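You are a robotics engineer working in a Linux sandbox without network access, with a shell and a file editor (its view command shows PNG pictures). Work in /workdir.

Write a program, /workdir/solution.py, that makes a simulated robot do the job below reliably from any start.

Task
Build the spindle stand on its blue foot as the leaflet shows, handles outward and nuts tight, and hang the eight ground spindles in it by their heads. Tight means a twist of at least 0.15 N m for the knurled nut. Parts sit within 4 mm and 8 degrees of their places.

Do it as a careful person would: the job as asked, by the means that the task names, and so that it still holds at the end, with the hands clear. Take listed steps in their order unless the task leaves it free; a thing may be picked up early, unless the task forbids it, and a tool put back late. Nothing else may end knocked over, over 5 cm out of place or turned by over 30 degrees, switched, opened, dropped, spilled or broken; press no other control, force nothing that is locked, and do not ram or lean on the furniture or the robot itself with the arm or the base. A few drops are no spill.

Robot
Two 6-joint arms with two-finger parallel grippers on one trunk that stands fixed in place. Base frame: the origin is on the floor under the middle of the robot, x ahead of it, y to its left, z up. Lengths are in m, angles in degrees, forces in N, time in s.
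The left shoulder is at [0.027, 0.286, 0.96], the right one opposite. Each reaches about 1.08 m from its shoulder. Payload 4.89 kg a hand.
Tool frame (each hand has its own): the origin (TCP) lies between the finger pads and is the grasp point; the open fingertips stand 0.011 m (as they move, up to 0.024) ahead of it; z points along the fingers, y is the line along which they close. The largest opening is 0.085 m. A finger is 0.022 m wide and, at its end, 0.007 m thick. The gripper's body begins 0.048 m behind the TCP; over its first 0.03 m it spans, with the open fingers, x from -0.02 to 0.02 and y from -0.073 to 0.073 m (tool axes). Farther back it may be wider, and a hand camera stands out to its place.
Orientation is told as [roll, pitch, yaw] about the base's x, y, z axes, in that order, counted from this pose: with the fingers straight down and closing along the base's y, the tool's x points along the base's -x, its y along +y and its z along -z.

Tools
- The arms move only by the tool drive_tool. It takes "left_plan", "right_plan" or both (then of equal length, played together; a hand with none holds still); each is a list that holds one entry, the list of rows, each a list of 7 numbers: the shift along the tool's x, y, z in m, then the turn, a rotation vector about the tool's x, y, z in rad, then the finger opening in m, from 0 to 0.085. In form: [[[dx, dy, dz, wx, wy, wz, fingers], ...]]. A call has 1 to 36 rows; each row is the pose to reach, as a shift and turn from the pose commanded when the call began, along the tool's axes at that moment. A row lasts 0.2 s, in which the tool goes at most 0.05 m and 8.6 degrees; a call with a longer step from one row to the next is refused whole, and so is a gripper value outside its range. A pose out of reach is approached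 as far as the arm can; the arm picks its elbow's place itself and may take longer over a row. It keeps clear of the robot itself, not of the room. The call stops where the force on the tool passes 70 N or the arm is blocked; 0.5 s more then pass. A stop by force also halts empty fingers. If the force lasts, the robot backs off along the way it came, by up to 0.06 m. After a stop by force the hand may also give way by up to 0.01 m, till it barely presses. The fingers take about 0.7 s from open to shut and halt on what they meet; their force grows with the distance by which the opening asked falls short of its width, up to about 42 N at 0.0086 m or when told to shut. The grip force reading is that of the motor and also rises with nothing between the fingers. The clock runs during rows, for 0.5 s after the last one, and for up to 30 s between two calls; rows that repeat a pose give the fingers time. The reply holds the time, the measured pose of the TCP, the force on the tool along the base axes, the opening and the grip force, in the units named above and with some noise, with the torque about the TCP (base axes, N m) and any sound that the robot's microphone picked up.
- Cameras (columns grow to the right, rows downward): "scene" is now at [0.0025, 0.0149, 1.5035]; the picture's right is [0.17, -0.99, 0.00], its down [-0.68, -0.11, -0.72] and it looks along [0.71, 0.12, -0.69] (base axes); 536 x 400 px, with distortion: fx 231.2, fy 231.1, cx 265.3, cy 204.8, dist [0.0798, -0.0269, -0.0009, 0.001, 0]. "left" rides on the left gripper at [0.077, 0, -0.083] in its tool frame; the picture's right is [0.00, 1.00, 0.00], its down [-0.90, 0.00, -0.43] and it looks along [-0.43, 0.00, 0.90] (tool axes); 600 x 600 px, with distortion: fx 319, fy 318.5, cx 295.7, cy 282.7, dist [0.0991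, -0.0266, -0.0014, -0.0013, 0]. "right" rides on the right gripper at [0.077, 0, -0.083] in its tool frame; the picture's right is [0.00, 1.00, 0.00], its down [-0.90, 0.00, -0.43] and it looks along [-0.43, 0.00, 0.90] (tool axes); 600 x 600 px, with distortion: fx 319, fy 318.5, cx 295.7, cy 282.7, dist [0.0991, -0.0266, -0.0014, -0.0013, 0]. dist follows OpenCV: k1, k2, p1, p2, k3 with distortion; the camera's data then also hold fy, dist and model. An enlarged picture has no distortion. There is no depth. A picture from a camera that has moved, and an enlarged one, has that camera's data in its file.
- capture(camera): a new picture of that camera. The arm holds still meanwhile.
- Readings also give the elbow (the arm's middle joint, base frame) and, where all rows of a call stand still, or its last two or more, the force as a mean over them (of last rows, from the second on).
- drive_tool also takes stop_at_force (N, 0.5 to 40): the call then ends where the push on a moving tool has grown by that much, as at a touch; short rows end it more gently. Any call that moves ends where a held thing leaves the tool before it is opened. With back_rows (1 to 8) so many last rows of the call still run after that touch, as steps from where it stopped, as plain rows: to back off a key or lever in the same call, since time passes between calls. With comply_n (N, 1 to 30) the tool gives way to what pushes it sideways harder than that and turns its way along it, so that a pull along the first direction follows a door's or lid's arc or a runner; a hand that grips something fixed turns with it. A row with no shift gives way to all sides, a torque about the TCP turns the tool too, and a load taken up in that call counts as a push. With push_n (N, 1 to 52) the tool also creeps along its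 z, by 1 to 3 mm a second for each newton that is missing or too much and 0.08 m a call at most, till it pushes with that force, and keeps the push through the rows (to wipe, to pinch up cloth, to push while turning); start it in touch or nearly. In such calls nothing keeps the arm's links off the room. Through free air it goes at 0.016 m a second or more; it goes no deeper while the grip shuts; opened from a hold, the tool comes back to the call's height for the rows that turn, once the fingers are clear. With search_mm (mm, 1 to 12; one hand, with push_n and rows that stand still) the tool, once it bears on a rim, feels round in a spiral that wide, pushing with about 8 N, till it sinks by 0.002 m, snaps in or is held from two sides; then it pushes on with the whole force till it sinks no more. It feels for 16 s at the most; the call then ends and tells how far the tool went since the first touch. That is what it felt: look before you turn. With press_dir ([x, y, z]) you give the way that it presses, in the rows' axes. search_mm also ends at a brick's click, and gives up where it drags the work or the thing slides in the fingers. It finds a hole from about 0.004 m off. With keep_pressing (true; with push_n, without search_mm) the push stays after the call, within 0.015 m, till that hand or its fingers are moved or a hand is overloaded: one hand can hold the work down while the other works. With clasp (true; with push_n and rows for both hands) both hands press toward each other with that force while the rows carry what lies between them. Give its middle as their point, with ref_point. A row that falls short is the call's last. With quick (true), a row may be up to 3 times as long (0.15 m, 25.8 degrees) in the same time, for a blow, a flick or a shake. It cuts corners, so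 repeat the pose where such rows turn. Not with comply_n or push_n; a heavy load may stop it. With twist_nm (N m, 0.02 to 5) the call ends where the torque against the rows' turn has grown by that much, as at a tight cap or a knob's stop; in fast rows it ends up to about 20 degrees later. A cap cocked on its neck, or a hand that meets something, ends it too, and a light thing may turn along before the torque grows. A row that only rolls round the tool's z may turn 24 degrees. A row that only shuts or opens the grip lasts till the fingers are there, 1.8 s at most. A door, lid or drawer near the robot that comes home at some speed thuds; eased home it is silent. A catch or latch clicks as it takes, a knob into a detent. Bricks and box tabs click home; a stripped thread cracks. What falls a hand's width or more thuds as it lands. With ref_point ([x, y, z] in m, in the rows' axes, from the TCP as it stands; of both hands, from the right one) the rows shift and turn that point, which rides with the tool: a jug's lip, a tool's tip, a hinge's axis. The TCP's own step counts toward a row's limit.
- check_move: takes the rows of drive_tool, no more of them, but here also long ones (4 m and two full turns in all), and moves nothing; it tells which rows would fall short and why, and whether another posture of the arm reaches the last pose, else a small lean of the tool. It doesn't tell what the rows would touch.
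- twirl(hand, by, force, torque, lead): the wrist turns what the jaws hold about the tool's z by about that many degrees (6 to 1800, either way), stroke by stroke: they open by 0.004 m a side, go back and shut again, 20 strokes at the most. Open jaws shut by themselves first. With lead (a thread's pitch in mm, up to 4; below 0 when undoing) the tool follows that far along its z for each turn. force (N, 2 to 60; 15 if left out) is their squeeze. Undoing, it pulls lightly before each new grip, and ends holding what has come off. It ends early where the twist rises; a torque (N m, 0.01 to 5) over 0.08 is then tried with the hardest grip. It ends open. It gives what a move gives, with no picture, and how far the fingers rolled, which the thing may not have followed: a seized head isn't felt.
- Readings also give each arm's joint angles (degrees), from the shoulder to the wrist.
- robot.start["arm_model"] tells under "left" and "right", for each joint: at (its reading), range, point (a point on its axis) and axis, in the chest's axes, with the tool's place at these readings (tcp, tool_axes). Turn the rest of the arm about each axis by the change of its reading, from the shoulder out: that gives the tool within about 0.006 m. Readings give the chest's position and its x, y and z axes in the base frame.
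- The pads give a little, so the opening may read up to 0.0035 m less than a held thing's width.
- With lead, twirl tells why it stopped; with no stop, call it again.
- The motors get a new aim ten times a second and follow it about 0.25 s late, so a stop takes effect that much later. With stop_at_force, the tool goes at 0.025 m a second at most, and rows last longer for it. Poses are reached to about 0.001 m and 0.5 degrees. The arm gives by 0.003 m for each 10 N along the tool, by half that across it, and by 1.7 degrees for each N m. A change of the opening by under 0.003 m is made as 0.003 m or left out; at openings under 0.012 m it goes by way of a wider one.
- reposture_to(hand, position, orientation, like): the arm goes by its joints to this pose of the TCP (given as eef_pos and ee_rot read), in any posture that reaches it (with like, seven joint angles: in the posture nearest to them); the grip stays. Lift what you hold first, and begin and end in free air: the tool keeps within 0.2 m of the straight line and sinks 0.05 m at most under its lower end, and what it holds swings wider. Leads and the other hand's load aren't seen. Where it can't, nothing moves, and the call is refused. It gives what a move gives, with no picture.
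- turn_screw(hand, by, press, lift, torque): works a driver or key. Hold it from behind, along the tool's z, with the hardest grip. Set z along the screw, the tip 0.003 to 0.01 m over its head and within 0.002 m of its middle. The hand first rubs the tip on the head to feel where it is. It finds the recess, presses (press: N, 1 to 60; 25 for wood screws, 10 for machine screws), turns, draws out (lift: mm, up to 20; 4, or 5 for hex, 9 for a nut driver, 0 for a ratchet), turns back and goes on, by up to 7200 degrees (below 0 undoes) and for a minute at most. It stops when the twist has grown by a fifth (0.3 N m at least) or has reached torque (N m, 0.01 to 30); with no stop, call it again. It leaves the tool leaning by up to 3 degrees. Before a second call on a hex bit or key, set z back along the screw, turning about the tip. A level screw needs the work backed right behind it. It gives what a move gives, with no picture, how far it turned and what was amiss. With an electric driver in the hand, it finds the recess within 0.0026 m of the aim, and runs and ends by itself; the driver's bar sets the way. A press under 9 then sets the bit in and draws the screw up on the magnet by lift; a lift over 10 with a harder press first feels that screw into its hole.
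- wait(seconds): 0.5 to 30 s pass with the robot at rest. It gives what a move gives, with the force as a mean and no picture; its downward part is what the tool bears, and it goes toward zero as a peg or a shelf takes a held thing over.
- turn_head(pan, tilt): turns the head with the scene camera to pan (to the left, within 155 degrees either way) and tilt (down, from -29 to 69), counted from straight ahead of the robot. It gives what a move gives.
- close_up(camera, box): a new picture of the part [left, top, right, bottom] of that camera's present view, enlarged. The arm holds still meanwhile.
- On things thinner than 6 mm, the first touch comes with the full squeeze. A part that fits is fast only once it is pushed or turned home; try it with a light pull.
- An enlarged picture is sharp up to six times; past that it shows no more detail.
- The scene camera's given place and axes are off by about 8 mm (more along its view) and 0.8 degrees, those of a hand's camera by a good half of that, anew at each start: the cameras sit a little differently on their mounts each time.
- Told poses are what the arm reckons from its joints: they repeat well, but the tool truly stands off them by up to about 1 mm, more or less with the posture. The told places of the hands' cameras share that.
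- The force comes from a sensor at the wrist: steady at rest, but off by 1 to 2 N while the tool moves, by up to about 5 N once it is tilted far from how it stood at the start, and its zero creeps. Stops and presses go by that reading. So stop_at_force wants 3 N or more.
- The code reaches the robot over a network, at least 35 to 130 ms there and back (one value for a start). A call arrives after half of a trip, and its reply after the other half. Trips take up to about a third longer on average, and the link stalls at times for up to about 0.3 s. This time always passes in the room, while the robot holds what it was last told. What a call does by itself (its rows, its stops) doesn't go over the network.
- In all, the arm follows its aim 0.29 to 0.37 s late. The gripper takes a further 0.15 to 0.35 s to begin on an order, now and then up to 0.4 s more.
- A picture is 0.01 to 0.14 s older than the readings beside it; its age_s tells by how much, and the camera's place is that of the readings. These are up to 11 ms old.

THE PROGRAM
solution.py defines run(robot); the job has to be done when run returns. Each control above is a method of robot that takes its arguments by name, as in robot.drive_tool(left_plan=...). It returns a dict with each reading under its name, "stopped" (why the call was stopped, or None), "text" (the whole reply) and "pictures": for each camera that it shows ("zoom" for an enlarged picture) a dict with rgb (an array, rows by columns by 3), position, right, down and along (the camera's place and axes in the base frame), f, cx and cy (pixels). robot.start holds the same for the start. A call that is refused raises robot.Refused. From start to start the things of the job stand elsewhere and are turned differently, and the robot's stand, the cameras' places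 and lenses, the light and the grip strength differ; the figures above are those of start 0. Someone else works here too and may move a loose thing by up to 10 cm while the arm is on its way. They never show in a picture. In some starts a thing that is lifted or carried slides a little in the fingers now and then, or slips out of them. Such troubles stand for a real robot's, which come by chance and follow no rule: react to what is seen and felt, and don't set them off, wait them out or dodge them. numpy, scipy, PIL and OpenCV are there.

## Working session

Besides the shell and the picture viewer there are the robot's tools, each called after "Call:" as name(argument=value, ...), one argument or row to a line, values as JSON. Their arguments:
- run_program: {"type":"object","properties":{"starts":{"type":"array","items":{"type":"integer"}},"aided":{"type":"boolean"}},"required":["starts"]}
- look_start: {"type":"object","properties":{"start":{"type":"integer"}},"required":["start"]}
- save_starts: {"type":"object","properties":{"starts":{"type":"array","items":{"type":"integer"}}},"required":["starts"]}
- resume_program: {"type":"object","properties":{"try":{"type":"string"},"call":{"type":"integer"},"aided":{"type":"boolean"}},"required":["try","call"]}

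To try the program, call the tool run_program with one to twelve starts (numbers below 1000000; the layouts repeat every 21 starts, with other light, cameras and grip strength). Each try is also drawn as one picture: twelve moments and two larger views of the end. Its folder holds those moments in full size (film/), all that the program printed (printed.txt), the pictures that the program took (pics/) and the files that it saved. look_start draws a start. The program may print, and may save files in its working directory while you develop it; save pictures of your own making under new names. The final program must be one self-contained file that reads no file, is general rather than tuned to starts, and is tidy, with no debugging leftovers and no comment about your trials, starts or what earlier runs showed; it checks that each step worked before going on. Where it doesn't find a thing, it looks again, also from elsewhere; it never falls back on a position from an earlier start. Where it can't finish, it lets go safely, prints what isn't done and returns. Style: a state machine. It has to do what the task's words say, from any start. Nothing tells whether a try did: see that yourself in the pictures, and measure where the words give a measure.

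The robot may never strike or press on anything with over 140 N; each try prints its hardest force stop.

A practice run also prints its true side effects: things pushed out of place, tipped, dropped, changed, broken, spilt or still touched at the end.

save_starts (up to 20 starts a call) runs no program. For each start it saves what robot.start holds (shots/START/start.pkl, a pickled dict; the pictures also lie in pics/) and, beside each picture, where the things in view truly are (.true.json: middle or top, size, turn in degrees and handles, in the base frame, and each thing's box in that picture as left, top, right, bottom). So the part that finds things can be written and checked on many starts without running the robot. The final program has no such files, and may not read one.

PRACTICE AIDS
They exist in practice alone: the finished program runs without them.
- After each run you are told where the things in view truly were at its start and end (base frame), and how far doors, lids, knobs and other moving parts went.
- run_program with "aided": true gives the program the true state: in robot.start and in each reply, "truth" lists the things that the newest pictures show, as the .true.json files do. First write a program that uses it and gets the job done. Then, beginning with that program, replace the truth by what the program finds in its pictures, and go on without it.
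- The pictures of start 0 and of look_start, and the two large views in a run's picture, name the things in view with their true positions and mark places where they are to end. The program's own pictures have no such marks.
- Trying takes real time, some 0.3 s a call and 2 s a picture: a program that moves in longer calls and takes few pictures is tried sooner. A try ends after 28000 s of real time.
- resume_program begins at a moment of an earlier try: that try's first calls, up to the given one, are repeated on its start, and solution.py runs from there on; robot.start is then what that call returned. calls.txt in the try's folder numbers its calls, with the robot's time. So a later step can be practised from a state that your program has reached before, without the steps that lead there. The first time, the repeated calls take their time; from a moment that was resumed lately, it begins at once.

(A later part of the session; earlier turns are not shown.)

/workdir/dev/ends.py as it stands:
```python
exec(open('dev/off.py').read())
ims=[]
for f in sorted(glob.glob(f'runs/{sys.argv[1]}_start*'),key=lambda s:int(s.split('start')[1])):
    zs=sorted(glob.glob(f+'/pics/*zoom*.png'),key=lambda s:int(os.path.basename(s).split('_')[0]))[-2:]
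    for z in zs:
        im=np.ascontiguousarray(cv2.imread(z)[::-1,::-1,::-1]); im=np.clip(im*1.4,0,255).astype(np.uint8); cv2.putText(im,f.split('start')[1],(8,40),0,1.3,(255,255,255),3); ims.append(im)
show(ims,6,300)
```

Call:
run_program(
  starts=[137,140,141,139,138,136,132,134,131,143,127,144],
)

```text
start 137: the program ran to its end; ended at 1826 s after 787 calls; force stops 0; side effects: none; picture: runs/039_start137/film.png
truly, at the start (base frame, m): stand foot middle [0.83, 0.255, 0.757], turned -22.0 degrees; hole plate middle [0.891, 0.575, 0.775], turned -93.0 degrees; lifting handle middle [0.728, 0.707, 0.754], turned 10.0 degrees; lifting handle middle [0.736, 0.557, 0.754], turned -33.0 degrees; stand leg middle [0.765, 0.06, 0.83], turned -90.0 degrees; stand leg middle [0.765, 0.0, 0.83], turned -90.0 degrees; stand leg middle [0.765, -0.06, 0.83], turned -90.0 degrees; stand leg middle [0.765, -0.12, 0.83], turned -90.0 degrees; ground spindle middle [0.885, 0.082, 0.772], turned -90.0 degrees; ground spindle middle [0.885, 0.05, 0.772], turned -90.0 degrees; ground spindle middle [0.885, 0.018, 0.772], turned -90.0 degrees; ground spindle middle [0.885, -0.014, 0.772], turned -90.0 degrees; ground spindle middle [0.885, -0.046, 0.772], turned -90.0 degrees; ground spindle middle [0.885, -0.078, 0.772], turned -90.0 degrees; ground spindle middle [0.885, -0.11, 0.772], turned -90.0 degrees; ground spindle middle [0.885, -0.142, 0.772], turned -90.0 degrees
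truly, at the end (base frame, m): stand foot middle [0.769, 0.277, 0.757], turned -91.0 degrees; hole plate middle [0.768, 0.277, 0.877], turned -91.0 degrees; lifting handle middle [0.767, 0.166, 0.884], turned -91.0 degrees; lifting handle middle [0.77, 0.387, 0.884], turned 90.0 degrees; stand leg middle [0.82, 0.371, 0.824], turned -2.0 degrees; stand leg middle [0.817, 0.181, 0.824], turned -2.0 degrees; stand leg middle [0.72, 0.372, 0.824], turned -1.0 degrees; stand leg middle [0.718, 0.182, 0.824], turned -91.0 degrees; ground spindle middle [0.792, 0.331, 0.836], turned 1.0 degrees; ground spindle middle [0.791, 0.294, 0.836], turned -11.0 degrees; ground spindle middle [0.79, 0.258, 0.836], turned 0.0 degrees; ground spindle middle [0.79, 0.223, 0.836], turned 1.0 degrees; ground spindle middle [0.747, 0.331, 0.836], turned 1.0 degrees; ground spindle middle [0.747, 0.295, 0.836], turned 1.0 degrees; ground spindle middle [0.747, 0.259, 0.836], turned 0.0 degrees; ground spindle middle [0.747, 0.223, 0.836], turned 1.0 degrees

start 140: the program ran to its end; ended at 2099 s after 877 calls; force stops 0; side effects: none; picture: runs/039_start140/film.png
truly, at the start (base frame, m): stand foot middle [0.743, 0.229, 0.757], turned -84.0 degrees; hole plate middle [0.9, 0.576, 0.775], turned -85.0 degrees; lifting handle middle [0.723, 0.653, 0.754], turned 51.0 degrees; lifting handle middle [0.811, 0.493, 0.754], turned 172.0 degrees; stand leg middle [0.708, 0.023, 0.83], turned -96.0 degrees; stand leg middle [0.702, -0.037, 0.83], turned -96.0 degrees; stand leg middle [0.696, -0.097, 0.83], turned -96.0 degrees; stand leg middle [0.69, -0.156, 0.83], turned -96.0 degrees; ground spindle middle [0.829, 0.032, 0.772], turned -96.0 degrees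; ground spindle middle [0.826, 0.001, 0.772], turned -96.0 degrees; ground spindle middle [0.823, -0.031, 0.772], turned -96.0 degrees; ground spindle middle [0.82, -0.063, 0.772], turned -96.0 degrees; ground spindle middle [0.816, -0.095, 0.772], turned -96.0 degrees; ground spindle middle [0.813, -0.127, 0.772], turned -96.0 degrees; ground spindle middle [0.81, -0.159, 0.772], turned -96.0 degrees; ground spindle middle [0.807, -0.19, 0.772], turned -96.0 degrees
truly, at the end (base frame, m): stand foot middle [0.754, 0.241, 0.757], turned -90.0 degrees; hole plate middle [0.754, 0.241, 0.877], turned -90.0 degrees; lifting handle middle [0.754, 0.351, 0.884], turned 90.0 degrees; lifting handle middle [0.754, 0.13, 0.884], turned -90.0 degrees; stand leg middle [0.805, 0.336, 0.824], turned -2.0 degrees; stand leg middle [0.705, 0.336, 0.824], turned -2.0 degrees; stand leg middle [0.704, 0.146, 0.824], turned -91.0 degrees; ground spindle middle [0.776, 0.295, 0.836], turned 4.0 degrees; ground spindle middle [0.776, 0.259, 0.836], turned -6.0 degrees; ground spindle middle [0.776, 0.223, 0.836], turned 7.0 degrees; ground spindle middle [0.777, 0.186, 0.836], turned 3.0 degrees; ground spindle middle [0.732, 0.186, 0.836], turned -11.0 degrees; ground spindle middle [0.732, 0.296, 0.836], turned 1.0 degrees; ground spindle middle [0.732, 0.259, 0.836], turned 3.0 degrees; ground spindle middle [0.732, 0.223, 0.836], turned -6.0 degrees; knurled nut middle [0.805, 0.336, 0.897], turned -123.0 degrees
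#626 #626 the right arm was stopped: stopped in row 4 (right hand): the held thing left the tool; the commanded pos
#626 PASS_SPINDLE: the right arm was stopped: stopped in row 4 (right hand): the held thing left the tool; the comm
#680 #680 the right arm was stopped: stopped in row 4 (right hand): the held thing left the tool; the commanded pos
#680 PASS_SPINDLE: the right arm was stopped: stopped in row 4 (right hand): the held thing left the tool; the comm

start 141: the program ran to its end; ended at 1842 s after 773 calls; force stops 0; side effects: none; picture: runs/039_start141/film.png
truly, at the start (base frame, m): stand foot middle [0.715, 0.264, 0.757], turned 109.0 degrees; hole plate middle [0.886, 0.594, 0.775], turned -86.0 degrees; lifting handle middle [0.735, 0.697, 0.754], turned -59.0 degrees; lifting handle middle [0.719, 0.509, 0.754], turned 169.0 degrees; stand leg middle [0.726, 0.047, 0.83], turned -92.0 degrees; stand leg middle [0.724, -0.013, 0.83], turned -92.0 degrees; stand leg middle [0.722, -0.073, 0.83], turned -92.0 degrees; stand leg middle [0.72, -0.133, 0.83], turned -92.0 degrees; ground spindle middle [0.847, 0.065, 0.772], turned -92.0 degrees; ground spindle middle [0.845, 0.033, 0.772], turned -92.0 degrees; ground spindle middle [0.844, 0.001, 0.772], turned -92.0 degrees; ground spindle middle [0.843, -0.031, 0.772], turned -92.0 degrees; ground spindle middle [0.842, -0.063, 0.772], turned -92.0 degrees; ground spindle middle [0.841, -0.095, 0.772], turned -92.0 degrees; ground spindle middle [0.84, -0.127, 0.772], turned -92.0 degrees; ground spindle middle [0.839, -0.159, 0.772], turned -92.0 degrees
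truly, at the end (base frame, m): stand foot middle [0.755, 0.269, 0.757], turned 90.0 degrees; hole plate middle [0.754, 0.269, 0.877], turned -90.0 degrees; lifting handle middle [0.755, 0.159, 0.884], turned -90.0 degrees; lifting handle middle [0.755, 0.38, 0.884], turned 90.0 degrees; stand leg middle [0.805, 0.364, 0.824], turned -1.0 degrees; stand leg middle [0.804, 0.174, 0.824], turned -1.0 degrees; stand leg middle [0.705, 0.364, 0.824], turned -2.0 degrees; stand leg middle [0.704, 0.174, 0.824], turned -92.0 degrees; ground spindle middle [0.776, 0.323, 0.836], turned 5.0 degrees; ground spindle middle [0.777, 0.288, 0.836], turned 1.0 degrees; ground spindle middle [0.777, 0.252, 0.836], turned 1.0 degrees; ground spindle middle [0.777, 0.215, 0.836], turned -3.0 degrees; ground spindle middle [0.733, 0.323, 0.836], turned 0.0 degrees; ground spindle middle [0.733, 0.287, 0.836], turned -1.0 degrees; ground spindle middle [0.733, 0.252, 0.836], turned -2.0 degrees; ground spindle middle [0.732, 0.215, 0.836], turned -2.0 degrees

start 139: the program ran to its end; ended at 2330 s after 1018 calls; force stops 0; side effects: none; picture: runs/039_start139/film.png
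truly, at the start (base frame, m): stand foot middle [0.838, 0.186, 0.757], turned -176.0 degrees; hole plate middle [0.926, 0.584, 0.775], turned -92.0 degrees; lifting handle middle [0.694, 0.574, 0.754], turned 166.0 degrees; lifting handle middle [0.807, 0.477, 0.754], turned 10.0 degrees; stand leg middle [0.765, 0.01, 0.83], turned -90.0 degrees; stand leg middle [0.765, -0.05, 0.83], turned -90.0 degrees; stand leg middle [0.765, -0.11, 0.83], turned -90.0 degrees; stand leg middle [0.765, -0.17, 0.83], turned -90.0 degrees; ground spindle middle [0.885, 0.032, 0.772], turned -90.0 degrees; ground spindle middle [0.885, 0.0, 0.772], turned -90.0 degrees; ground spindle middle [0.885, -0.032, 0.772], turned -90.0 degrees; ground spindle middle [0.885, -0.064, 0.772], turned -90.0 degrees; ground spindle middle [0.885, -0.096, 0.772], turned -90.0 degrees; ground spindle middle [0.885, -0.128, 0.772], turned -90.0 degrees; ground spindle middle [0.885, -0.16, 0.772], turned -90.0 degrees; ground spindle middle [0.885, -0.192, 0.772], turned -90.0 degrees
truly, at the end (base frame, m): stand foot middle [0.761, 0.248, 0.757], turned -90.0 degrees; hole plate middle [0.76, 0.247, 0.877], turned -90.0 degrees; lifting handle middle [0.759, 0.137, 0.884], turned -90.0 degrees; lifting handle middle [0.76, 0.358, 0.884], turned 90.0 degrees; stand leg middle [0.811, 0.343, 0.824], turned -1.0 degrees; stand leg middle [0.711, 0.343, 0.824], turned -1.0 degrees; stand leg middle [0.71, 0.153, 0.824], turned -92.0 degrees; ground spindle middle [0.783, 0.301, 0.836], turned -10.0 degrees; ground spindle middle [0.783, 0.265, 0.836], turned -6.0 degrees; ground spindle middle [0.782, 0.229, 0.836], turned 2.0 degrees; ground spindle middle [0.782, 0.194, 0.836], turned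 -3.0 degrees; ground spindle middle [0.739, 0.301, 0.836], turned -10.0 degrees; ground spindle middle [0.739, 0.265, 0.836], turned -10.0 degrees; ground spindle middle [0.738, 0.229, 0.836], turned -4.0 degrees; ground spindle middle [0.738, 0.194, 0.836], turned -9.0 degrees; knurled nut middle [0.811, 0.343, 0.897], turned 118.0 degrees
#374 SET_NUT: the nut would not go over the stud
#584 FETCH_NUT: the nut has left the hand
#623 #623 the right arm was stopped: stopped in row 17 (right hand): the held thing left the tool; the commanded po
#623 TURN_NUT: the right arm was stopped: stopped in row 17 (right hand): the held thing left the tool; the command

start 138: the program ran to its end; ended at 2014 s after 873 calls; force stops 0; side effects: none; picture: runs/039_start138/film.png
truly, at the start (base frame, m): stand foot middle [0.711, 0.136, 0.757], turned 14.0 degrees; hole plate middle [0.804, 0.453, 0.775], turned -86.0 degrees; lifting handle middle [0.594, 0.546, 0.754], turned 14.0 degrees; lifting handle middle [0.658, 0.401, 0.754], turned 136.0 degrees; stand leg middle [0.651, -0.092, 0.83], turned -80.0 degrees; stand leg middle [0.661, -0.151, 0.83], turned -80.0 degrees; stand leg middle [0.671, -0.21, 0.83], turned -80.0 degrees; stand leg middle [0.681, -0.269, 0.83], turned -80.0 degrees; ground spindle middle [0.766, -0.05, 0.772], turned -80.0 degrees; ground spindle middle [0.771, -0.081, 0.772], turned -80.0 degrees; ground spindle middle [0.777, -0.113, 0.772], turned -80.0 degrees; ground spindle middle [0.782, -0.145, 0.772], turned -80.0 degrees; ground spindle middle [0.787, -0.176, 0.772], turned -80.0 degrees; ground spindle middle [0.793, -0.208, 0.772], turned -80.0 degrees; ground spindle middle [0.798, -0.239, 0.772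], turned -80.0 degrees; ground spindle middle [0.803, -0.271, 0.772], turned -80.0 degrees
truly, at the end (base frame, m): stand foot middle [0.662, 0.132, 0.757], turned 98.0 degrees; hole plate middle [0.662, 0.132, 0.877], turned -82.0 degrees; lifting handle middle [0.677, 0.022, 0.884], turned -82.0 degrees; lifting handle middle [0.647, 0.241, 0.884], turned 98.0 degrees; stand leg middle [0.698, 0.233, 0.824], turned 7.0 degrees; stand leg middle [0.724, 0.044, 0.824], turned 6.0 degrees; stand leg middle [0.6, 0.219, 0.824], turned 8.0 degrees; stand leg middle [0.626, 0.031, 0.824], turned -84.0 degrees; ground spindle middle [0.676, 0.188, 0.836], turned 5.0 degrees; ground spindle middle [0.681, 0.153, 0.836], turned 2.0 degrees; ground spindle middle [0.686, 0.117, 0.836], turned 4.0 degrees; ground spindle middle [0.691, 0.082, 0.836], turned 7.0 degrees; ground spindle middle [0.633, 0.183, 0.836], turned 6.0 degrees; ground spindle middle [0.638, 0.146, 0.836], turned 6.0 degrees; ground spindle middle [0.642, 0.111, 0.836], turned 3.0 degrees; ground spindle middle [0.648, 0.075, 0.836], turned 4.0 degrees
#47 PLACE_FOOT: the foot stuck
#438 FETCH_NUT: the nut is no longer where it was

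start 136: the program ran to its end; ended at 1876 s after 796 calls; force stops 0; side effects: none; picture: runs/039_start136/film.png
truly, at the start (base frame, m): stand foot middle [0.755, 0.131, 0.757], turned -87.0 degrees; hole plate middle [0.824, 0.461, 0.775], turned -88.0 degrees; lifting handle middle [0.614, 0.505, 0.754], turned 143.0 degrees; lifting handle middle [0.671, 0.351, 0.754], turned -82.0 degrees; stand leg middle [0.663, -0.093, 0.83], turned -93.0 degrees; stand leg middle [0.659, -0.153, 0.83], turned -93.0 degrees; stand leg middle [0.656, -0.213, 0.83], turned -93.0 degrees; stand leg middle [0.653, -0.273, 0.83], turned -93.0 degrees; ground spindle middle [0.784, -0.077, 0.772], turned -93.0 degrees; ground spindle middle [0.782, -0.109, 0.772], turned -93.0 degrees; ground spindle middle [0.78, -0.141, 0.772], turned -93.0 degrees; ground spindle middle [0.779, -0.173, 0.772], turned -93.0 degrees; ground spindle middle [0.777, -0.205, 0.772], turned -93.0 degrees; ground spindle middle [0.775, -0.237, 0.772], turned -93.0 degrees; ground spindle middle [0.774, -0.269, 0.772], turned -93.0 degrees; ground spindle middle [0.772, -0.301, 0.772], turned -93.0 degrees
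truly, at the end (base frame, m): stand foot middle [0.658, 0.136, 0.757], turned -82.0 degrees; hole plate middle [0.659, 0.136, 0.877], turned -82.0 degrees; lifting handle middle [0.675, 0.026, 0.884], turned -82.0 degrees; lifting handle middle [0.643, 0.245, 0.884], turned 98.0 degrees; stand leg middle [0.694, 0.237, 0.824], turned 7.0 degrees; stand leg middle [0.595, 0.223, 0.824], turned 7.0 degrees; stand leg middle [0.623, 0.035, 0.824], turned -84.0 degrees; ground spindle middle [0.673, 0.192, 0.836], turned 9.0 degrees; ground spindle middle [0.679, 0.156, 0.836], turned 13.0 degrees; ground spindle middle [0.683, 0.12, 0.836], turned 13.0 degrees; ground spindle middle [0.689, 0.085, 0.836], turned 9.0 degrees; ground spindle middle [0.63, 0.186, 0.836], turned 6.0 degrees; ground spindle middle [0.635, 0.15, 0.836], turned 7.0 degrees; ground spindle middle [0.64, 0.114, 0.836], turned 7.0 degrees; ground spindle middle [0.645, 0.079, 0.836], turned 9.0 degrees; knurled nut middle [0.694, 0.237, 0.897], turned -94.0 degrees

start 132: the program ran to its end; ended at 1853 s after 753 calls; force stops 0; side effects: none; picture: runs/039_start132/film.png
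truly, at the start (base frame, m): stand foot middle [0.696, 0.176, 0.757], turned 176.0 degrees; hole plate middle [0.787, 0.529, 0.775], turned -88.0 degrees; lifting handle middle [0.675, 0.611, 0.754], turned 36.0 degrees; lifting handle middle [0.637, 0.37, 0.752], turned 7.0 degrees; stand leg middle [0.709, 0.005, 0.83], turned -92.0 degrees; stand leg middle [0.708, -0.055, 0.83], turned -92.0 degrees; stand leg middle [0.706, -0.115, 0.83], turned -92.0 degrees; stand leg middle [0.704, -0.175, 0.83], turned -92.0 degrees; ground spindle middle [0.83, 0.024, 0.772], turned -92.0 degrees; ground spindle middle [0.829, -0.008, 0.772], turned -92.0 degrees; ground spindle middle [0.828, -0.04, 0.772], turned -92.0 degrees; ground spindle middle [0.827, -0.072, 0.772], turned -92.0 degrees; ground spindle middle [0.826, -0.104, 0.772], turned -92.0 degrees; ground spindle middle [0.826, -0.136, 0.772], turned -92.0 degrees; ground spindle middle [0.825, -0.168, 0.772], turned -92.0 degrees; ground spindle middle [0.824, -0.2, 0.772], turned -92.0 degrees
truly, at the end (base frame, m): stand foot middle [0.703, 0.184, 0.757], turned 99.0 degrees; hole plate middle [0.703, 0.185, 0.877], turned -81.0 degrees; lifting handle middle [0.719, 0.076, 0.884], turned -82.0 degrees; lifting handle middle [0.686, 0.294, 0.884], turned 99.0 degrees; stand leg middle [0.739, 0.286, 0.824], turned 7.0 degrees; stand leg middle [0.64, 0.271, 0.824], turned 7.0 degrees; stand leg middle [0.668, 0.083, 0.824], turned -83.0 degrees; ground spindle middle [0.716, 0.242, 0.836], turned 9.0 degrees; ground spindle middle [0.721, 0.207, 0.836], turned 12.0 degrees; ground spindle middle [0.727, 0.171, 0.836], turned 8.0 degrees; ground spindle middle [0.732, 0.135, 0.836], turned 14.0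 degrees; ground spindle middle [0.672, 0.235, 0.836], turned 9.0 degrees; ground spindle middle [0.678, 0.2, 0.836], turned 8.0 degrees; ground spindle middle [0.684, 0.164, 0.836], turned 13.0 degrees; ground spindle middle [0.689, 0.128, 0.836], turned 7.0 degrees; knurled nut middle [0.739, 0.286, 0.897], turned -71.0 degrees

start 134: the program ran to its end; ended at 1950 s after 815 calls; force stops 0; side effects: none; picture: runs/039_start134/film.png
truly, at the start (base frame, m): stand foot middle [0.832, 0.227, 0.757], turned -160.0 degrees; hole plate middle [0.9, 0.572, 0.775], turned -86.0 degrees; lifting handle middle [0.716, 0.672, 0.754], turned 88.0 degrees; lifting handle middle [0.75, 0.491, 0.754], turned -86.0 degrees; stand leg middle [0.765, 0.01, 0.83], turned -90.0 degrees; stand leg middle [0.765, -0.05, 0.83], turned -90.0 degrees; stand leg middle [0.765, -0.11, 0.83], turned -90.0 degrees; stand leg middle [0.765, -0.17, 0.83], turned -90.0 degrees; ground spindle middle [0.885, 0.032, 0.772], turned -90.0 degrees; ground spindle middle [0.885, 0.0, 0.772], turned -90.0 degrees; ground spindle middle [0.885, -0.032, 0.772], turned -90.0 degrees; ground spindle middle [0.885, -0.064, 0.772], turned -90.0 degrees; ground spindle middle [0.885, -0.096, 0.772], turned -90.0 degrees; ground spindle middle [0.885, -0.128, 0.772], turned -90.0 degrees; ground spindle middle [0.885, -0.16, 0.772], turned -90.0 degrees; ground spindle middle [0.885, -0.192, 0.772], turned -90.0 degrees
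truly, at the end (base frame, m): stand foot middle [0.749, 0.235, 0.757], turned -90.0 degrees; hole plate middle [0.748, 0.235, 0.877], turned -90.0 degrees; lifting handle middle [0.747, 0.124, 0.884], turned -90.0 degrees; lifting handle middle [0.749, 0.346, 0.884], turned 90.0 degrees; stand leg middle [0.799, 0.33, 0.824], turned -2.0 degrees; stand leg middle [0.7, 0.33, 0.824], turned -1.0 degrees; stand leg middle [0.698, 0.14, 0.824], turned -92.0 degrees; ground spindle middle [0.771, 0.289, 0.836], turned 0.0 degrees; ground spindle middle [0.77, 0.252, 0.836], turned -1.0 degrees; ground spindle middle [0.77, 0.217, 0.836], turned 0.0 degrees; ground spindle middle [0.77, 0.181, 0.836], turned 1.0 degrees; ground spindle middle [0.727, 0.289, 0.836], turned 0.0 degrees; ground spindle middle [0.726, 0.254, 0.836], turned 0.0 degrees; ground spindle middle [0.726, 0.216, 0.836], turned -1.0 degrees; ground spindle middle [0.726, 0.182, 0.836], turned -2.0 degrees; knurled nut middle [0.799, 0.33, 0.897], turned 76.0 degrees

start 131: the program ran to its end; ended at 2200 s after 944 calls; force stops 0; side effects: none; picture: runs/039_start131/film.png
truly, at the start (base frame, m): stand foot middle [0.824, 0.244, 0.757], turned 16.0 degrees; hole plate middle [0.894, 0.516, 0.775], turned -94.0 degrees; lifting handle middle [0.667, 0.63, 0.753], turned -6.0 degrees; lifting handle middle [0.787, 0.509, 0.754], turned 177.0 degrees; stand leg middle [0.765, 0.01, 0.83], turned -90.0 degrees; stand leg middle [0.765, -0.05, 0.83], turned -90.0 degrees; stand leg middle [0.765, -0.11, 0.83], turned -90.0 degrees; stand leg middle [0.765, -0.17, 0.83], turned -90.0 degrees; ground spindle middle [0.885, 0.032, 0.772], turned -90.0 degrees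; ground spindle middle [0.885, 0.0, 0.772], turned -90.0 degrees; ground spindle middle [0.885, -0.032, 0.772], turned -90.0 degrees; ground spindle middle [0.885, -0.064, 0.772], turned -90.0 degrees; ground spindle middle [0.885, -0.096, 0.772], turned -90.0 degrees; ground spindle middle [0.885, -0.128, 0.772], turned -90.0 degrees; ground spindle middle [0.885, -0.16, 0.772], turned -90.0 degrees; ground spindle middle [0.885, -0.192, 0.772], turned -90.0 degrees
truly, at the end (base frame, m): stand foot middle [0.75, 0.223, 0.757], turned 90.0 degrees; hole plate middle [0.749, 0.223, 0.877], turned -90.0 degrees; lifting handle middle [0.749, 0.113, 0.884], turned -90.0 degrees; lifting handle middle [0.749, 0.334, 0.884], turned 91.0 degrees; stand leg middle [0.799, 0.318, 0.824], turned -1.0 degrees; stand leg middle [0.7, 0.318, 0.824], turned 0.0 degrees; stand leg middle [0.7, 0.128, 0.824], turned -92.0 degrees; ground spindle middle [0.772, 0.278, 0.836], turned 8.0 degrees; ground spindle middle [0.772, 0.242, 0.836], turned 6.0 degrees; ground spindle middle [0.772, 0.206, 0.836], turned 1.0 degrees; ground spindle middle [0.772, 0.169, 0.836], turned 4.0 degrees; ground spindle middle [0.727, 0.278, 0.836], turned -1.0 degrees; ground spindle middle [0.726, 0.241, 0.836], turned -2.0 degrees; ground spindle middle [0.727, 0.205, 0.836], turned -2.0 degrees; ground spindle middle [0.727, 0.169, 0.836], turned 3.0 degrees; knurled nut middle [0.799, 0.318, 0.897], turned 44.0 degrees
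#439 TURN_NUT: the nut has left the hand
#501    [501 drive_tool] heard: thud | stopped in row 11 (left hand): the held thing left the tool; the commanded p
#501 #501 the left arm was stopped: stopped in row 11 (left hand): the held thing left the tool; the commanded pose
#501 SET_NUT: the left arm was stopped: stopped in row 11 (left hand): the held thing left the tool; the commanded 
#564    [564 drive_tool] heard: thud | stopped in row 11 (left hand): the held thing left the tool; the commanded p
#564 #564 the left arm was stopped: stopped in row 11 (left hand): the held thing left the tool; the commanded pose
#564 SET_NUT: the left arm was stopped: stopped in row 11 (left hand): the held thing left the tool; the commanded

start 143: the program ran to its end; ended at 2805 s after 1323 calls; force stops 0; side effects: none; picture: runs/039_start143/film.png
truly, at the start (base frame, m): stand foot middle [0.69, 0.083, 0.757], turned 167.0 degrees; hole plate middle [0.803, 0.461, 0.775], turned -98.0 degrees; lifting handle middle [0.674, 0.535, 0.754], turned 171.0 degrees; lifting handle middle [0.654, 0.344, 0.754], turned 166.0 degrees; stand leg middle [0.676, -0.099, 0.83], turned -88.0 degrees; stand leg middle [0.678, -0.159, 0.83], turned -88.0 degrees; stand leg middle [0.681, -0.219, 0.83], turned -88.0 degrees; stand leg middle [0.683, -0.279, 0.83], turned -88.0 degrees; ground spindle middle [0.795, -0.072, 0.772], turned -88.0 degrees; ground spindle middle [0.796, -0.104, 0.772], turned -88.0 degrees; ground spindle middle [0.797, -0.136, 0.772], turned -88.0 degrees; ground spindle middle [0.799, -0.168, 0.772], turned -88.0 degrees; ground spindle middle [0.8, -0.2, 0.772], turned -88.0 degrees; ground spindle middle [0.801, -0.232, 0.772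], turned -88.0 degrees; ground spindle middle [0.803, -0.264, 0.772], turned -88.0 degrees; ground spindle middle [0.804, -0.296, 0.772], turned -88.0 degrees
truly, at the end (base frame, m): stand foot middle [0.683, 0.121, 0.757], turned 95.0 degrees; hole plate middle [0.683, 0.121, 0.877], turned -85.0 degrees; lifting handle middle [0.674, 0.231, 0.884], turned 95.0 degrees; lifting handle middle [0.693, 0.011, 0.884], turned -85.0 degrees; stand leg middle [0.724, 0.22, 0.824], turned 4.0 degrees; stand leg middle [0.741, 0.03, 0.824], turned 4.0 degrees; stand leg middle [0.625, 0.211, 0.824], turned 3.0 degrees; stand leg middle [0.641, 0.022, 0.824], turned -87.0 degrees; ground spindle middle [0.7, 0.178, 0.836], turned 17.0 degrees; ground spindle middle [0.703, 0.142, 0.836], turned -5.0 degrees; ground spindle middle [0.706, 0.106, 0.836], turned 17.0 degrees; ground spindle middle [0.71, 0.07, 0.836], turned -6.0 degrees; ground spindle middle [0.666, 0.066, 0.836], turned 130.0 degrees; ground spindle middle [0.656, 0.173, 0.836], turned -5.0 degrees; ground spindle middle [0.66, 0.138, 0.836], turned -5.0 degrees; ground spindle middle [0.663, 0.101, 0.836], turned -6.0 degrees
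#393 FETCH_NUT: the nut is no longer where it was
#755 #755 the right arm was stopped: stopped in row 18 (right hand): the held thing left the tool; the commanded po
#755 PASS_SPINDLE: the right arm was stopped: stopped in row 18 (right hand): the held thing left the tool; the com
#809 PICK_UP_SPINDLE: the spindle has left the hand
#958 PICK_UP_SPINDLE: there is no way to get at the part
#1002 PICK_UP_SPINDLE: there is no way to get at the part
#1046 PICK_UP_SPINDLE: there is no way to get at the part
#1090 PICK_UP_SPINDLE: there is no way to get at the part
#1134 PICK_UP_SPINDLE: there is no way to get at the part
#1178 PICK_UP_SPINDLE: there is no way to get at the part
#1222 PICK_UP_SPINDLE: there is no way to get at the part

start 127: the program ran to its end; ended at 2251 s after 1008 calls; force stops 0; side effects: none; picture: runs/039_start127/film.png
truly, at the start (base frame, m): stand foot middle [0.782, 0.113, 0.757], turned 154.0 degrees; hole plate middle [0.846, 0.438, 0.775], turned -86.0 degrees; lifting handle middle [0.637, 0.563, 0.754], turned -140.0 degrees; lifting handle middle [0.714, 0.402, 0.754], turned -82.0 degrees; stand leg middle [0.715, -0.09, 0.83], turned -90.0 degrees; stand leg middle [0.715, -0.15, 0.83], turned -90.0 degrees; stand leg middle [0.715, -0.21, 0.83], turned -90.0 degrees; stand leg middle [0.715, -0.27, 0.83], turned -90.0 degrees; ground spindle middle [0.835, -0.068, 0.772], turned -90.0 degrees; ground spindle middle [0.835, -0.1, 0.772], turned -90.0 degrees; ground spindle middle [0.835, -0.132, 0.772], turned -90.0 degrees; ground spindle middle [0.835, -0.164, 0.772], turned -90.0 degrees; ground spindle middle [0.835, -0.196, 0.772], turned -90.0 degrees; ground spindle middle [0.835, -0.228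, 0.772], turned -90.0 degrees; ground spindle middle [0.835, -0.26, 0.772], turned -90.0 degrees; ground spindle middle [0.835, -0.292, 0.772], turned -90.0 degrees
truly, at the end (base frame, m): stand foot middle [0.71, 0.121, 0.757], turned 90.0 degrees; hole plate middle [0.71, 0.121, 0.877], turned -91.0 degrees; lifting handle middle [0.711, 0.232, 0.884], turned 90.0 degrees; lifting handle middle [0.709, 0.011, 0.884], turned -91.0 degrees; stand leg middle [0.761, 0.216, 0.824], turned -2.0 degrees; stand leg middle [0.76, 0.026, 0.824], turned -2.0 degrees; stand leg middle [0.661, 0.217, 0.824], turned -2.0 degrees; stand leg middle [0.66, 0.026, 0.824], turned -92.0 degrees; ground spindle middle [0.733, 0.175, 0.836], turned 4.0 degrees; ground spindle middle [0.732, 0.14, 0.836], turned 8.0 degrees; ground spindle middle [0.732, 0.103, 0.836], turned 6.0 degrees; ground spindle middle [0.731, 0.068, 0.836], turned 8.0 degrees; ground spindle middle [0.688, 0.176, 0.836], turned 5.0 degrees; ground spindle middle [0.689, 0.14, 0.836], turned 8.0 degrees; ground spindle middle [0.688, 0.103, 0.836], turned -7.0 degrees; ground spindle middle [0.688, 0.068, 0.836], turned -12.0 degrees
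#156 FETCH_LEG: the leg is no longer where it was
#502 FETCH_NUT: the nut has left the hand
#925 #925 the right arm was stopped: stopped in row 15 (right hand): the held thing left the tool; the commanded po
#925 PASS_SPINDLE: the right arm was stopped: stopped in row 15 (right hand): the held thing left the tool; the com

start 144: the program ran to its end; ended at 1931 s after 816 calls; force stops 0; side effects: none; picture: runs/039_start144/film.png
truly, at the start (base frame, m): stand foot middle [0.848, 0.126, 0.757], turned 87.0 degrees; hole plate middle [0.884, 0.431, 0.775], turned -86.0 degrees; lifting handle middle [0.76, 0.561, 0.754], turned 3.0 degrees; lifting handle middle [0.764, 0.416, 0.754], turned 129.0 degrees; stand leg middle [0.761, -0.078, 0.83], turned -87.0 degrees; stand leg middle [0.764, -0.138, 0.83], turned -87.0 degrees; stand leg middle [0.767, -0.198, 0.83], turned -87.0 degrees; stand leg middle [0.77, -0.258, 0.83], turned -87.0 degrees; ground spindle middle [0.88, -0.05, 0.772], turned -87.0 degrees; ground spindle middle [0.882, -0.082, 0.772], turned -87.0 degrees; ground spindle middle [0.883, -0.114, 0.772], turned -87.0 degrees; ground spindle middle [0.885, -0.146, 0.772], turned -87.0 degrees; ground spindle middle [0.886, -0.178, 0.772], turned -87.0 degrees; ground spindle middle [0.888, -0.21, 0.772], turned -87.0 degrees; ground spindle middle [0.889, -0.242, 0.772], turned -87.0 degrees; ground spindle middle [0.89, -0.274, 0.772], turned -87.0 degrees
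truly, at the end (base frame, m): stand foot middle [0.742, 0.13, 0.757], turned 90.0 degrees; hole plate middle [0.742, 0.129, 0.877], turned -90.0 degrees; lifting handle middle [0.742, 0.24, 0.884], turned 90.0 degrees; lifting handle middle [0.742, 0.019, 0.884], turned -90.0 degrees; stand leg middle [0.792, 0.225, 0.824], turned -1.0 degrees; stand leg middle [0.793, 0.035, 0.824], turned -1.0 degrees; stand leg middle [0.692, 0.224, 0.824], turned 0.0 degrees; stand leg middle [0.693, 0.035, 0.824], turned -91.0 degrees; ground spindle middle [0.764, 0.183, 0.836], turned 9.0 degrees; ground spindle middle [0.764, 0.147, 0.836], turned 12.0 degrees; ground spindle middle [0.764, 0.111, 0.836], turned 9.0 degrees; ground spindle middle [0.764, 0.075, 0.836], turned 8.0 degrees; ground spindle middle [0.72, 0.184, 0.836], turned 7.0 degrees; ground spindle middle [0.72, 0.147, 0.836], turned 2.0 degrees; ground spindle middle [0.721, 0.112, 0.836], turned 4.0 degrees; ground spindle middle [0.721, 0.075, 0.836], turned 5.0 degrees
#245 #245 the left arm was stopped: stopped in row 6 (left hand): the held thing left the tool; the commanded pose 
#245 SEAT_HANDLE: the left arm was stopped: stopped in row 6 (left hand): the held thing left the tool; the command
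```

```bash
cd /workdir && python3 dev/ends.py 039; sed -n '/#755 /,$p' runs/039_start143/log.txt | grep -v "nut guess\|hangs\|rack by block\|stand by\|^#[0-9]* rack\|nut on stud" | cut -c1-260 | head -70
```

```text
#755 the right arm was stopped: stopped in row 18 (right hand): the held thing left the tool; the commanded pose is now the measured one
PASS_SPINDLE: the right arm was stopped: stopped in row 18 (right hand): the held thing left the tool; the commanded pose is now the measured one
== #755 RECOVER t=1842 real=2409 cpu=64
#772 review [0, 1, 2, 3] True [-1, 1] [0, 1, 2, 3] [0, 1, 2, 3] [0, 1, 2, 3]
== #772 FETCH_SPINDLE t=1866 real=2432 cpu=65
#776 slots [[0.66, 0.7, 0.75, 0.0, 0.0, 0.0, 0.0, 0.0], [0.64, 0.67, 0.69, 0.0, 0.0, 0.0, 0.0, 0.0]]
== #776 PICK_UP_SPINDLE t=1872 real=2438 cpu=65
#790 spindles [(array([ 0.6619, -0.0216,  0.7465]), array([0.9769, 0.21  , 0.0387]), np.float64(0.76)), (array([0.6027, 0.0612, 0.7476]), array([-0.1002,  0.9949, -0.0074]), np.float64(0.37)), (array([ 0.583 , -0.0446,  0.8583]), array([-0.3402,  0.7594, -0.55
#803 spindles [(array([ 0.6618, -0.0207,  0.7456]), array([0.9753, 0.2192, 0.0275]), np.float64(0.79)), (array([ 0.6425, -0.0691,  0.8516]), array([-0.6074,  0.7602, -0.2304]), np.float64(0.29))]
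#803 lying spindle [-0.0235  0.      0.0459] [ 0.139   0.2925 -0.9461]
#809 the spindle has left the hand
PICK_UP_SPINDLE: the spindle has left the hand
== #809 RECOVER t=1931 real=2510 cpu=75
#822 review [0, 1, 2, 3] True [-1, 1] [0, 1, 2, 3] [0, 1, 2, 3] [0, 1, 2, 3]
== #822 FETCH_SPINDLE t=1954 real=2539 cpu=76
#826 slots [[0.62, 0.69, 0.72, 0.0, 0.0, 0.0, 0.0, 0.0], [0.61, 0.65, 0.68, 0.0, 0.0, 0.0, 0.0, 0.0]]
#829 spindle close [-0.2201 -0.845   0.    ] 0.8519
== #835 PASS_SPINDLE t=1972 real=2555 cpu=76
#841 offered [ 0.5538 -0.9302  0.7676] 0.975
#845 both [ 0.8 -2.1  1.8] [ 0.7  4.  -0.6]
== #847 HANG_SPINDLE t=1990 real=2577 cpu=77
#850 hole [0.6018 0.1343 0.    ] 1.0
#850 spindle in hand [-0.4466 -0.1033 -0.2468] 1.0 tip [ 0.8653 -0.6237  0.0002] 1.0
#855 down [-0.2486 -0.6174 -8.885 ] [ 0.1 -0.3 -0.3]
#856 hung [  -0.4486   -0.5174 -113.385 ] [-0.2 -0.3  3.3]
== #859 FETCH_SPINDLE t=2011 real=2609 cpu=78
#864 slots [[0.57, 0.59, 0.0, 0.0, 0.0, 0.0, 0.0, 0.0], [0.57, 0.58, 0.0, 0.0, 0.0, 0.0, 0.0, 0.0]]
#867 spindle close [-0.2648 -1.3307  0.    ] 0.7593
== #871 PASS_SPINDLE t=2028 real=2628 cpu=78
#877 offered [ 0.1266 -1.5268  0.45  ] 0.925
#881 both [ 0.8 -2.7  1.4] [-0.2  4.3  0.2]
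== #883 HANG_SPINDLE t=2045 real=2650 cpu=79
#886 hole [0.0281 0.07   0.    ] 0.9583
#886 spindle in hand [-0.4086 -0.1313  0.2095] 1.0 tip [ 0.0606 -0.729   0.0026] 1.0
#889 down [-0.1236  0.0255 -8.793 ] [ 0.  -0.6 -0.1]
#890 hung [  -0.1236    0.0255 -113.193 ] [-0.5 -0.9  0.9]
== #893 FETCH_SPINDLE t=2063 real=2680 cpu=79
#897 slots [[0.63, 0.0, 0.0, 0.0, 0.0, 0.0, 0.0, 0.0], [0.62, 0.0, 0.0, 0.0, 0.0, 0.0, 0.0, 0.0]]
#900 spindle close [ 1.7636 -0.2694  0.    ] 0.6667
== #905 PASS_SPINDLE t=2080 real=2697 cpu=79
#911 offered [ 0.1519 -1.3557 -0.683 ] 0.95
#915 both [ 0.7 -2.8  1.2] [0.9 3.6 0.1]
== #917 HANG_SPINDLE t=2098 real=2718 cpu=80
#920 hole [-0.2732 -0.0243  0.    ] 1.0
#920 spindle in hand [-0.3936 -0.0598 -0.5301] 1.0 tip [ 0.299  -0.5637  0.0011] 1.0
#923 down [-0.0765 -0.0569 -8.894 ] [-0.3 -0.6 -0.6]
#924 hung [  -0.0765   -0.2569 -112.694 ] [ 0.1 -0.1  1.2]
== #927 FETCH_SPINDLE t=2117 real=2743 cpu=81
#931 slots [[0.0, 0.0, 0.0, 0.0, 0.0, 0.0, 0.0, 0.0], [0.0, 0.0, 0.0, 0.0, 0.0, 0.0, 0.0, 0.0]]
== #931 PICK_UP_SPINDLE t=2123 real=2749 cpu=81
#945 spindles [(array([ 0.6612, -0.0206,  0.7472]), array([0.9847, 0.1688, 0.0443]), np.float64(0.76)), (array([0.6053, 0.0346, 0.7475]), array([ 0.0895, -0.9958, -0.0175]), np.float64(0.41)), (array([ 0.5375, -0.0074,  0.7791]), array([-0.4196,  0.6084, -0.67
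#958 spindles [(array([ 0.6606, -0.0187,  0.7446]), array([0.9797, 0.2002, 0.0008]), np.float64(0.76)), (array([ 0.6414, -0.0685,  0.857 ]), array([-0.6225,  0.7758, -0.103 ]), np.float64(0.22))]
#958 there is no way to get at the part
PICK_UP_SPINDLE: there is no way to get at the part
== #958 RECOVER t=2168 real=2806 cpu=98
#971 review [0, 1, 2, 3] True [-1, 1] [0, 1, 2, 3] [0, 1, 2, 3] [0, 1, 2, 3, 4, 5, 6]
== #971 FETCH_SPINDLE t=2195 real=2829 cpu=100
#975 slots [[0.0, 0.0, 0.0, 0.0, 0.0, 0.0, 0.0, 0.0], [0.0, 0.0, 0.0, 0.0, 0.0, 0.0, 0.0, 0.0]]
== #975 PICK_UP_SPINDLE t=2201 real=2834 cpu=100
#989 spindles [(array([ 0.6614, -0.0206,  0.7466]), array([0.9852, 0.1668, 0.0393]), np.float64(0.74)), (array([0.6053, 0.0354, 0.7469]), array([ 0.0912, -0.9953, -0.0333]), np.float64(0.42)), (array([ 0.5853, -0.0465,  0.8631]), array([-0.3651,  0.7782, -0.51
#1002 spindles [(array([ 0.66  , -0.0183,  0.7441]), array([ 0.9782,  0.2077, -0.0005]), np.float64(0.78)), (array([ 0.6213, -0.0397,  0.8572]), array([ 0.6215, -0.7774,  0.0969]), np.float64(0.23))]
#1002 there is no way to get at the part
PICK_UP_SPINDLE: there is no way to get at the part
== #1002 RECOVER t=2247 real=2888 cpu=117
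#1015 review [0, 1, 2, 3] True [-1, 1] [0, 1, 2, 3] [0, 1, 2, 3] [0, 1, 2, 3, 4, 5, 6]
== #1015 FETCH_SPINDLE t=2273 real=2910 cpu=118
#1019 slots [[0.0, 0.0, 0.0, 0.0, 0.0, 0.0, 0.0, 0.0], [0.0, 0.0, 0.0, 0.0, 0.0, 0.0, 0.0, 0.0]]
== #1019 PICK_UP_SPINDLE t=2279 real=2915 cpu=118
#1033 spindles [(array([ 0.6615, -0.0205,  0.7465]), array([0.9846, 0.1726, 0.0272]), np.float64(0.73)), (array([0.6053, 0.0349, 0.7477]), array([ 0.0916, -0.9955, -0.0241]), np.float64(0.42)), (array([ 0.5835, -0.043 ,  0.8594]), array([-0.3543,  0.7645, -0.5
#1046 spindles [(array([ 0.6605, -0.0186,  0.7446]), array([ 0.9793,  0.2024, -0.0003]), np.float64(0.77)), (array([ 0.6605, -0.0906,  0.8571]), array([ 0.6057, -0.762 ,  0.2292]), np.float64(0.28)), (array([ 0.6214, -0.0611,  0.8471]), array([-0.6916,  0.6927
```

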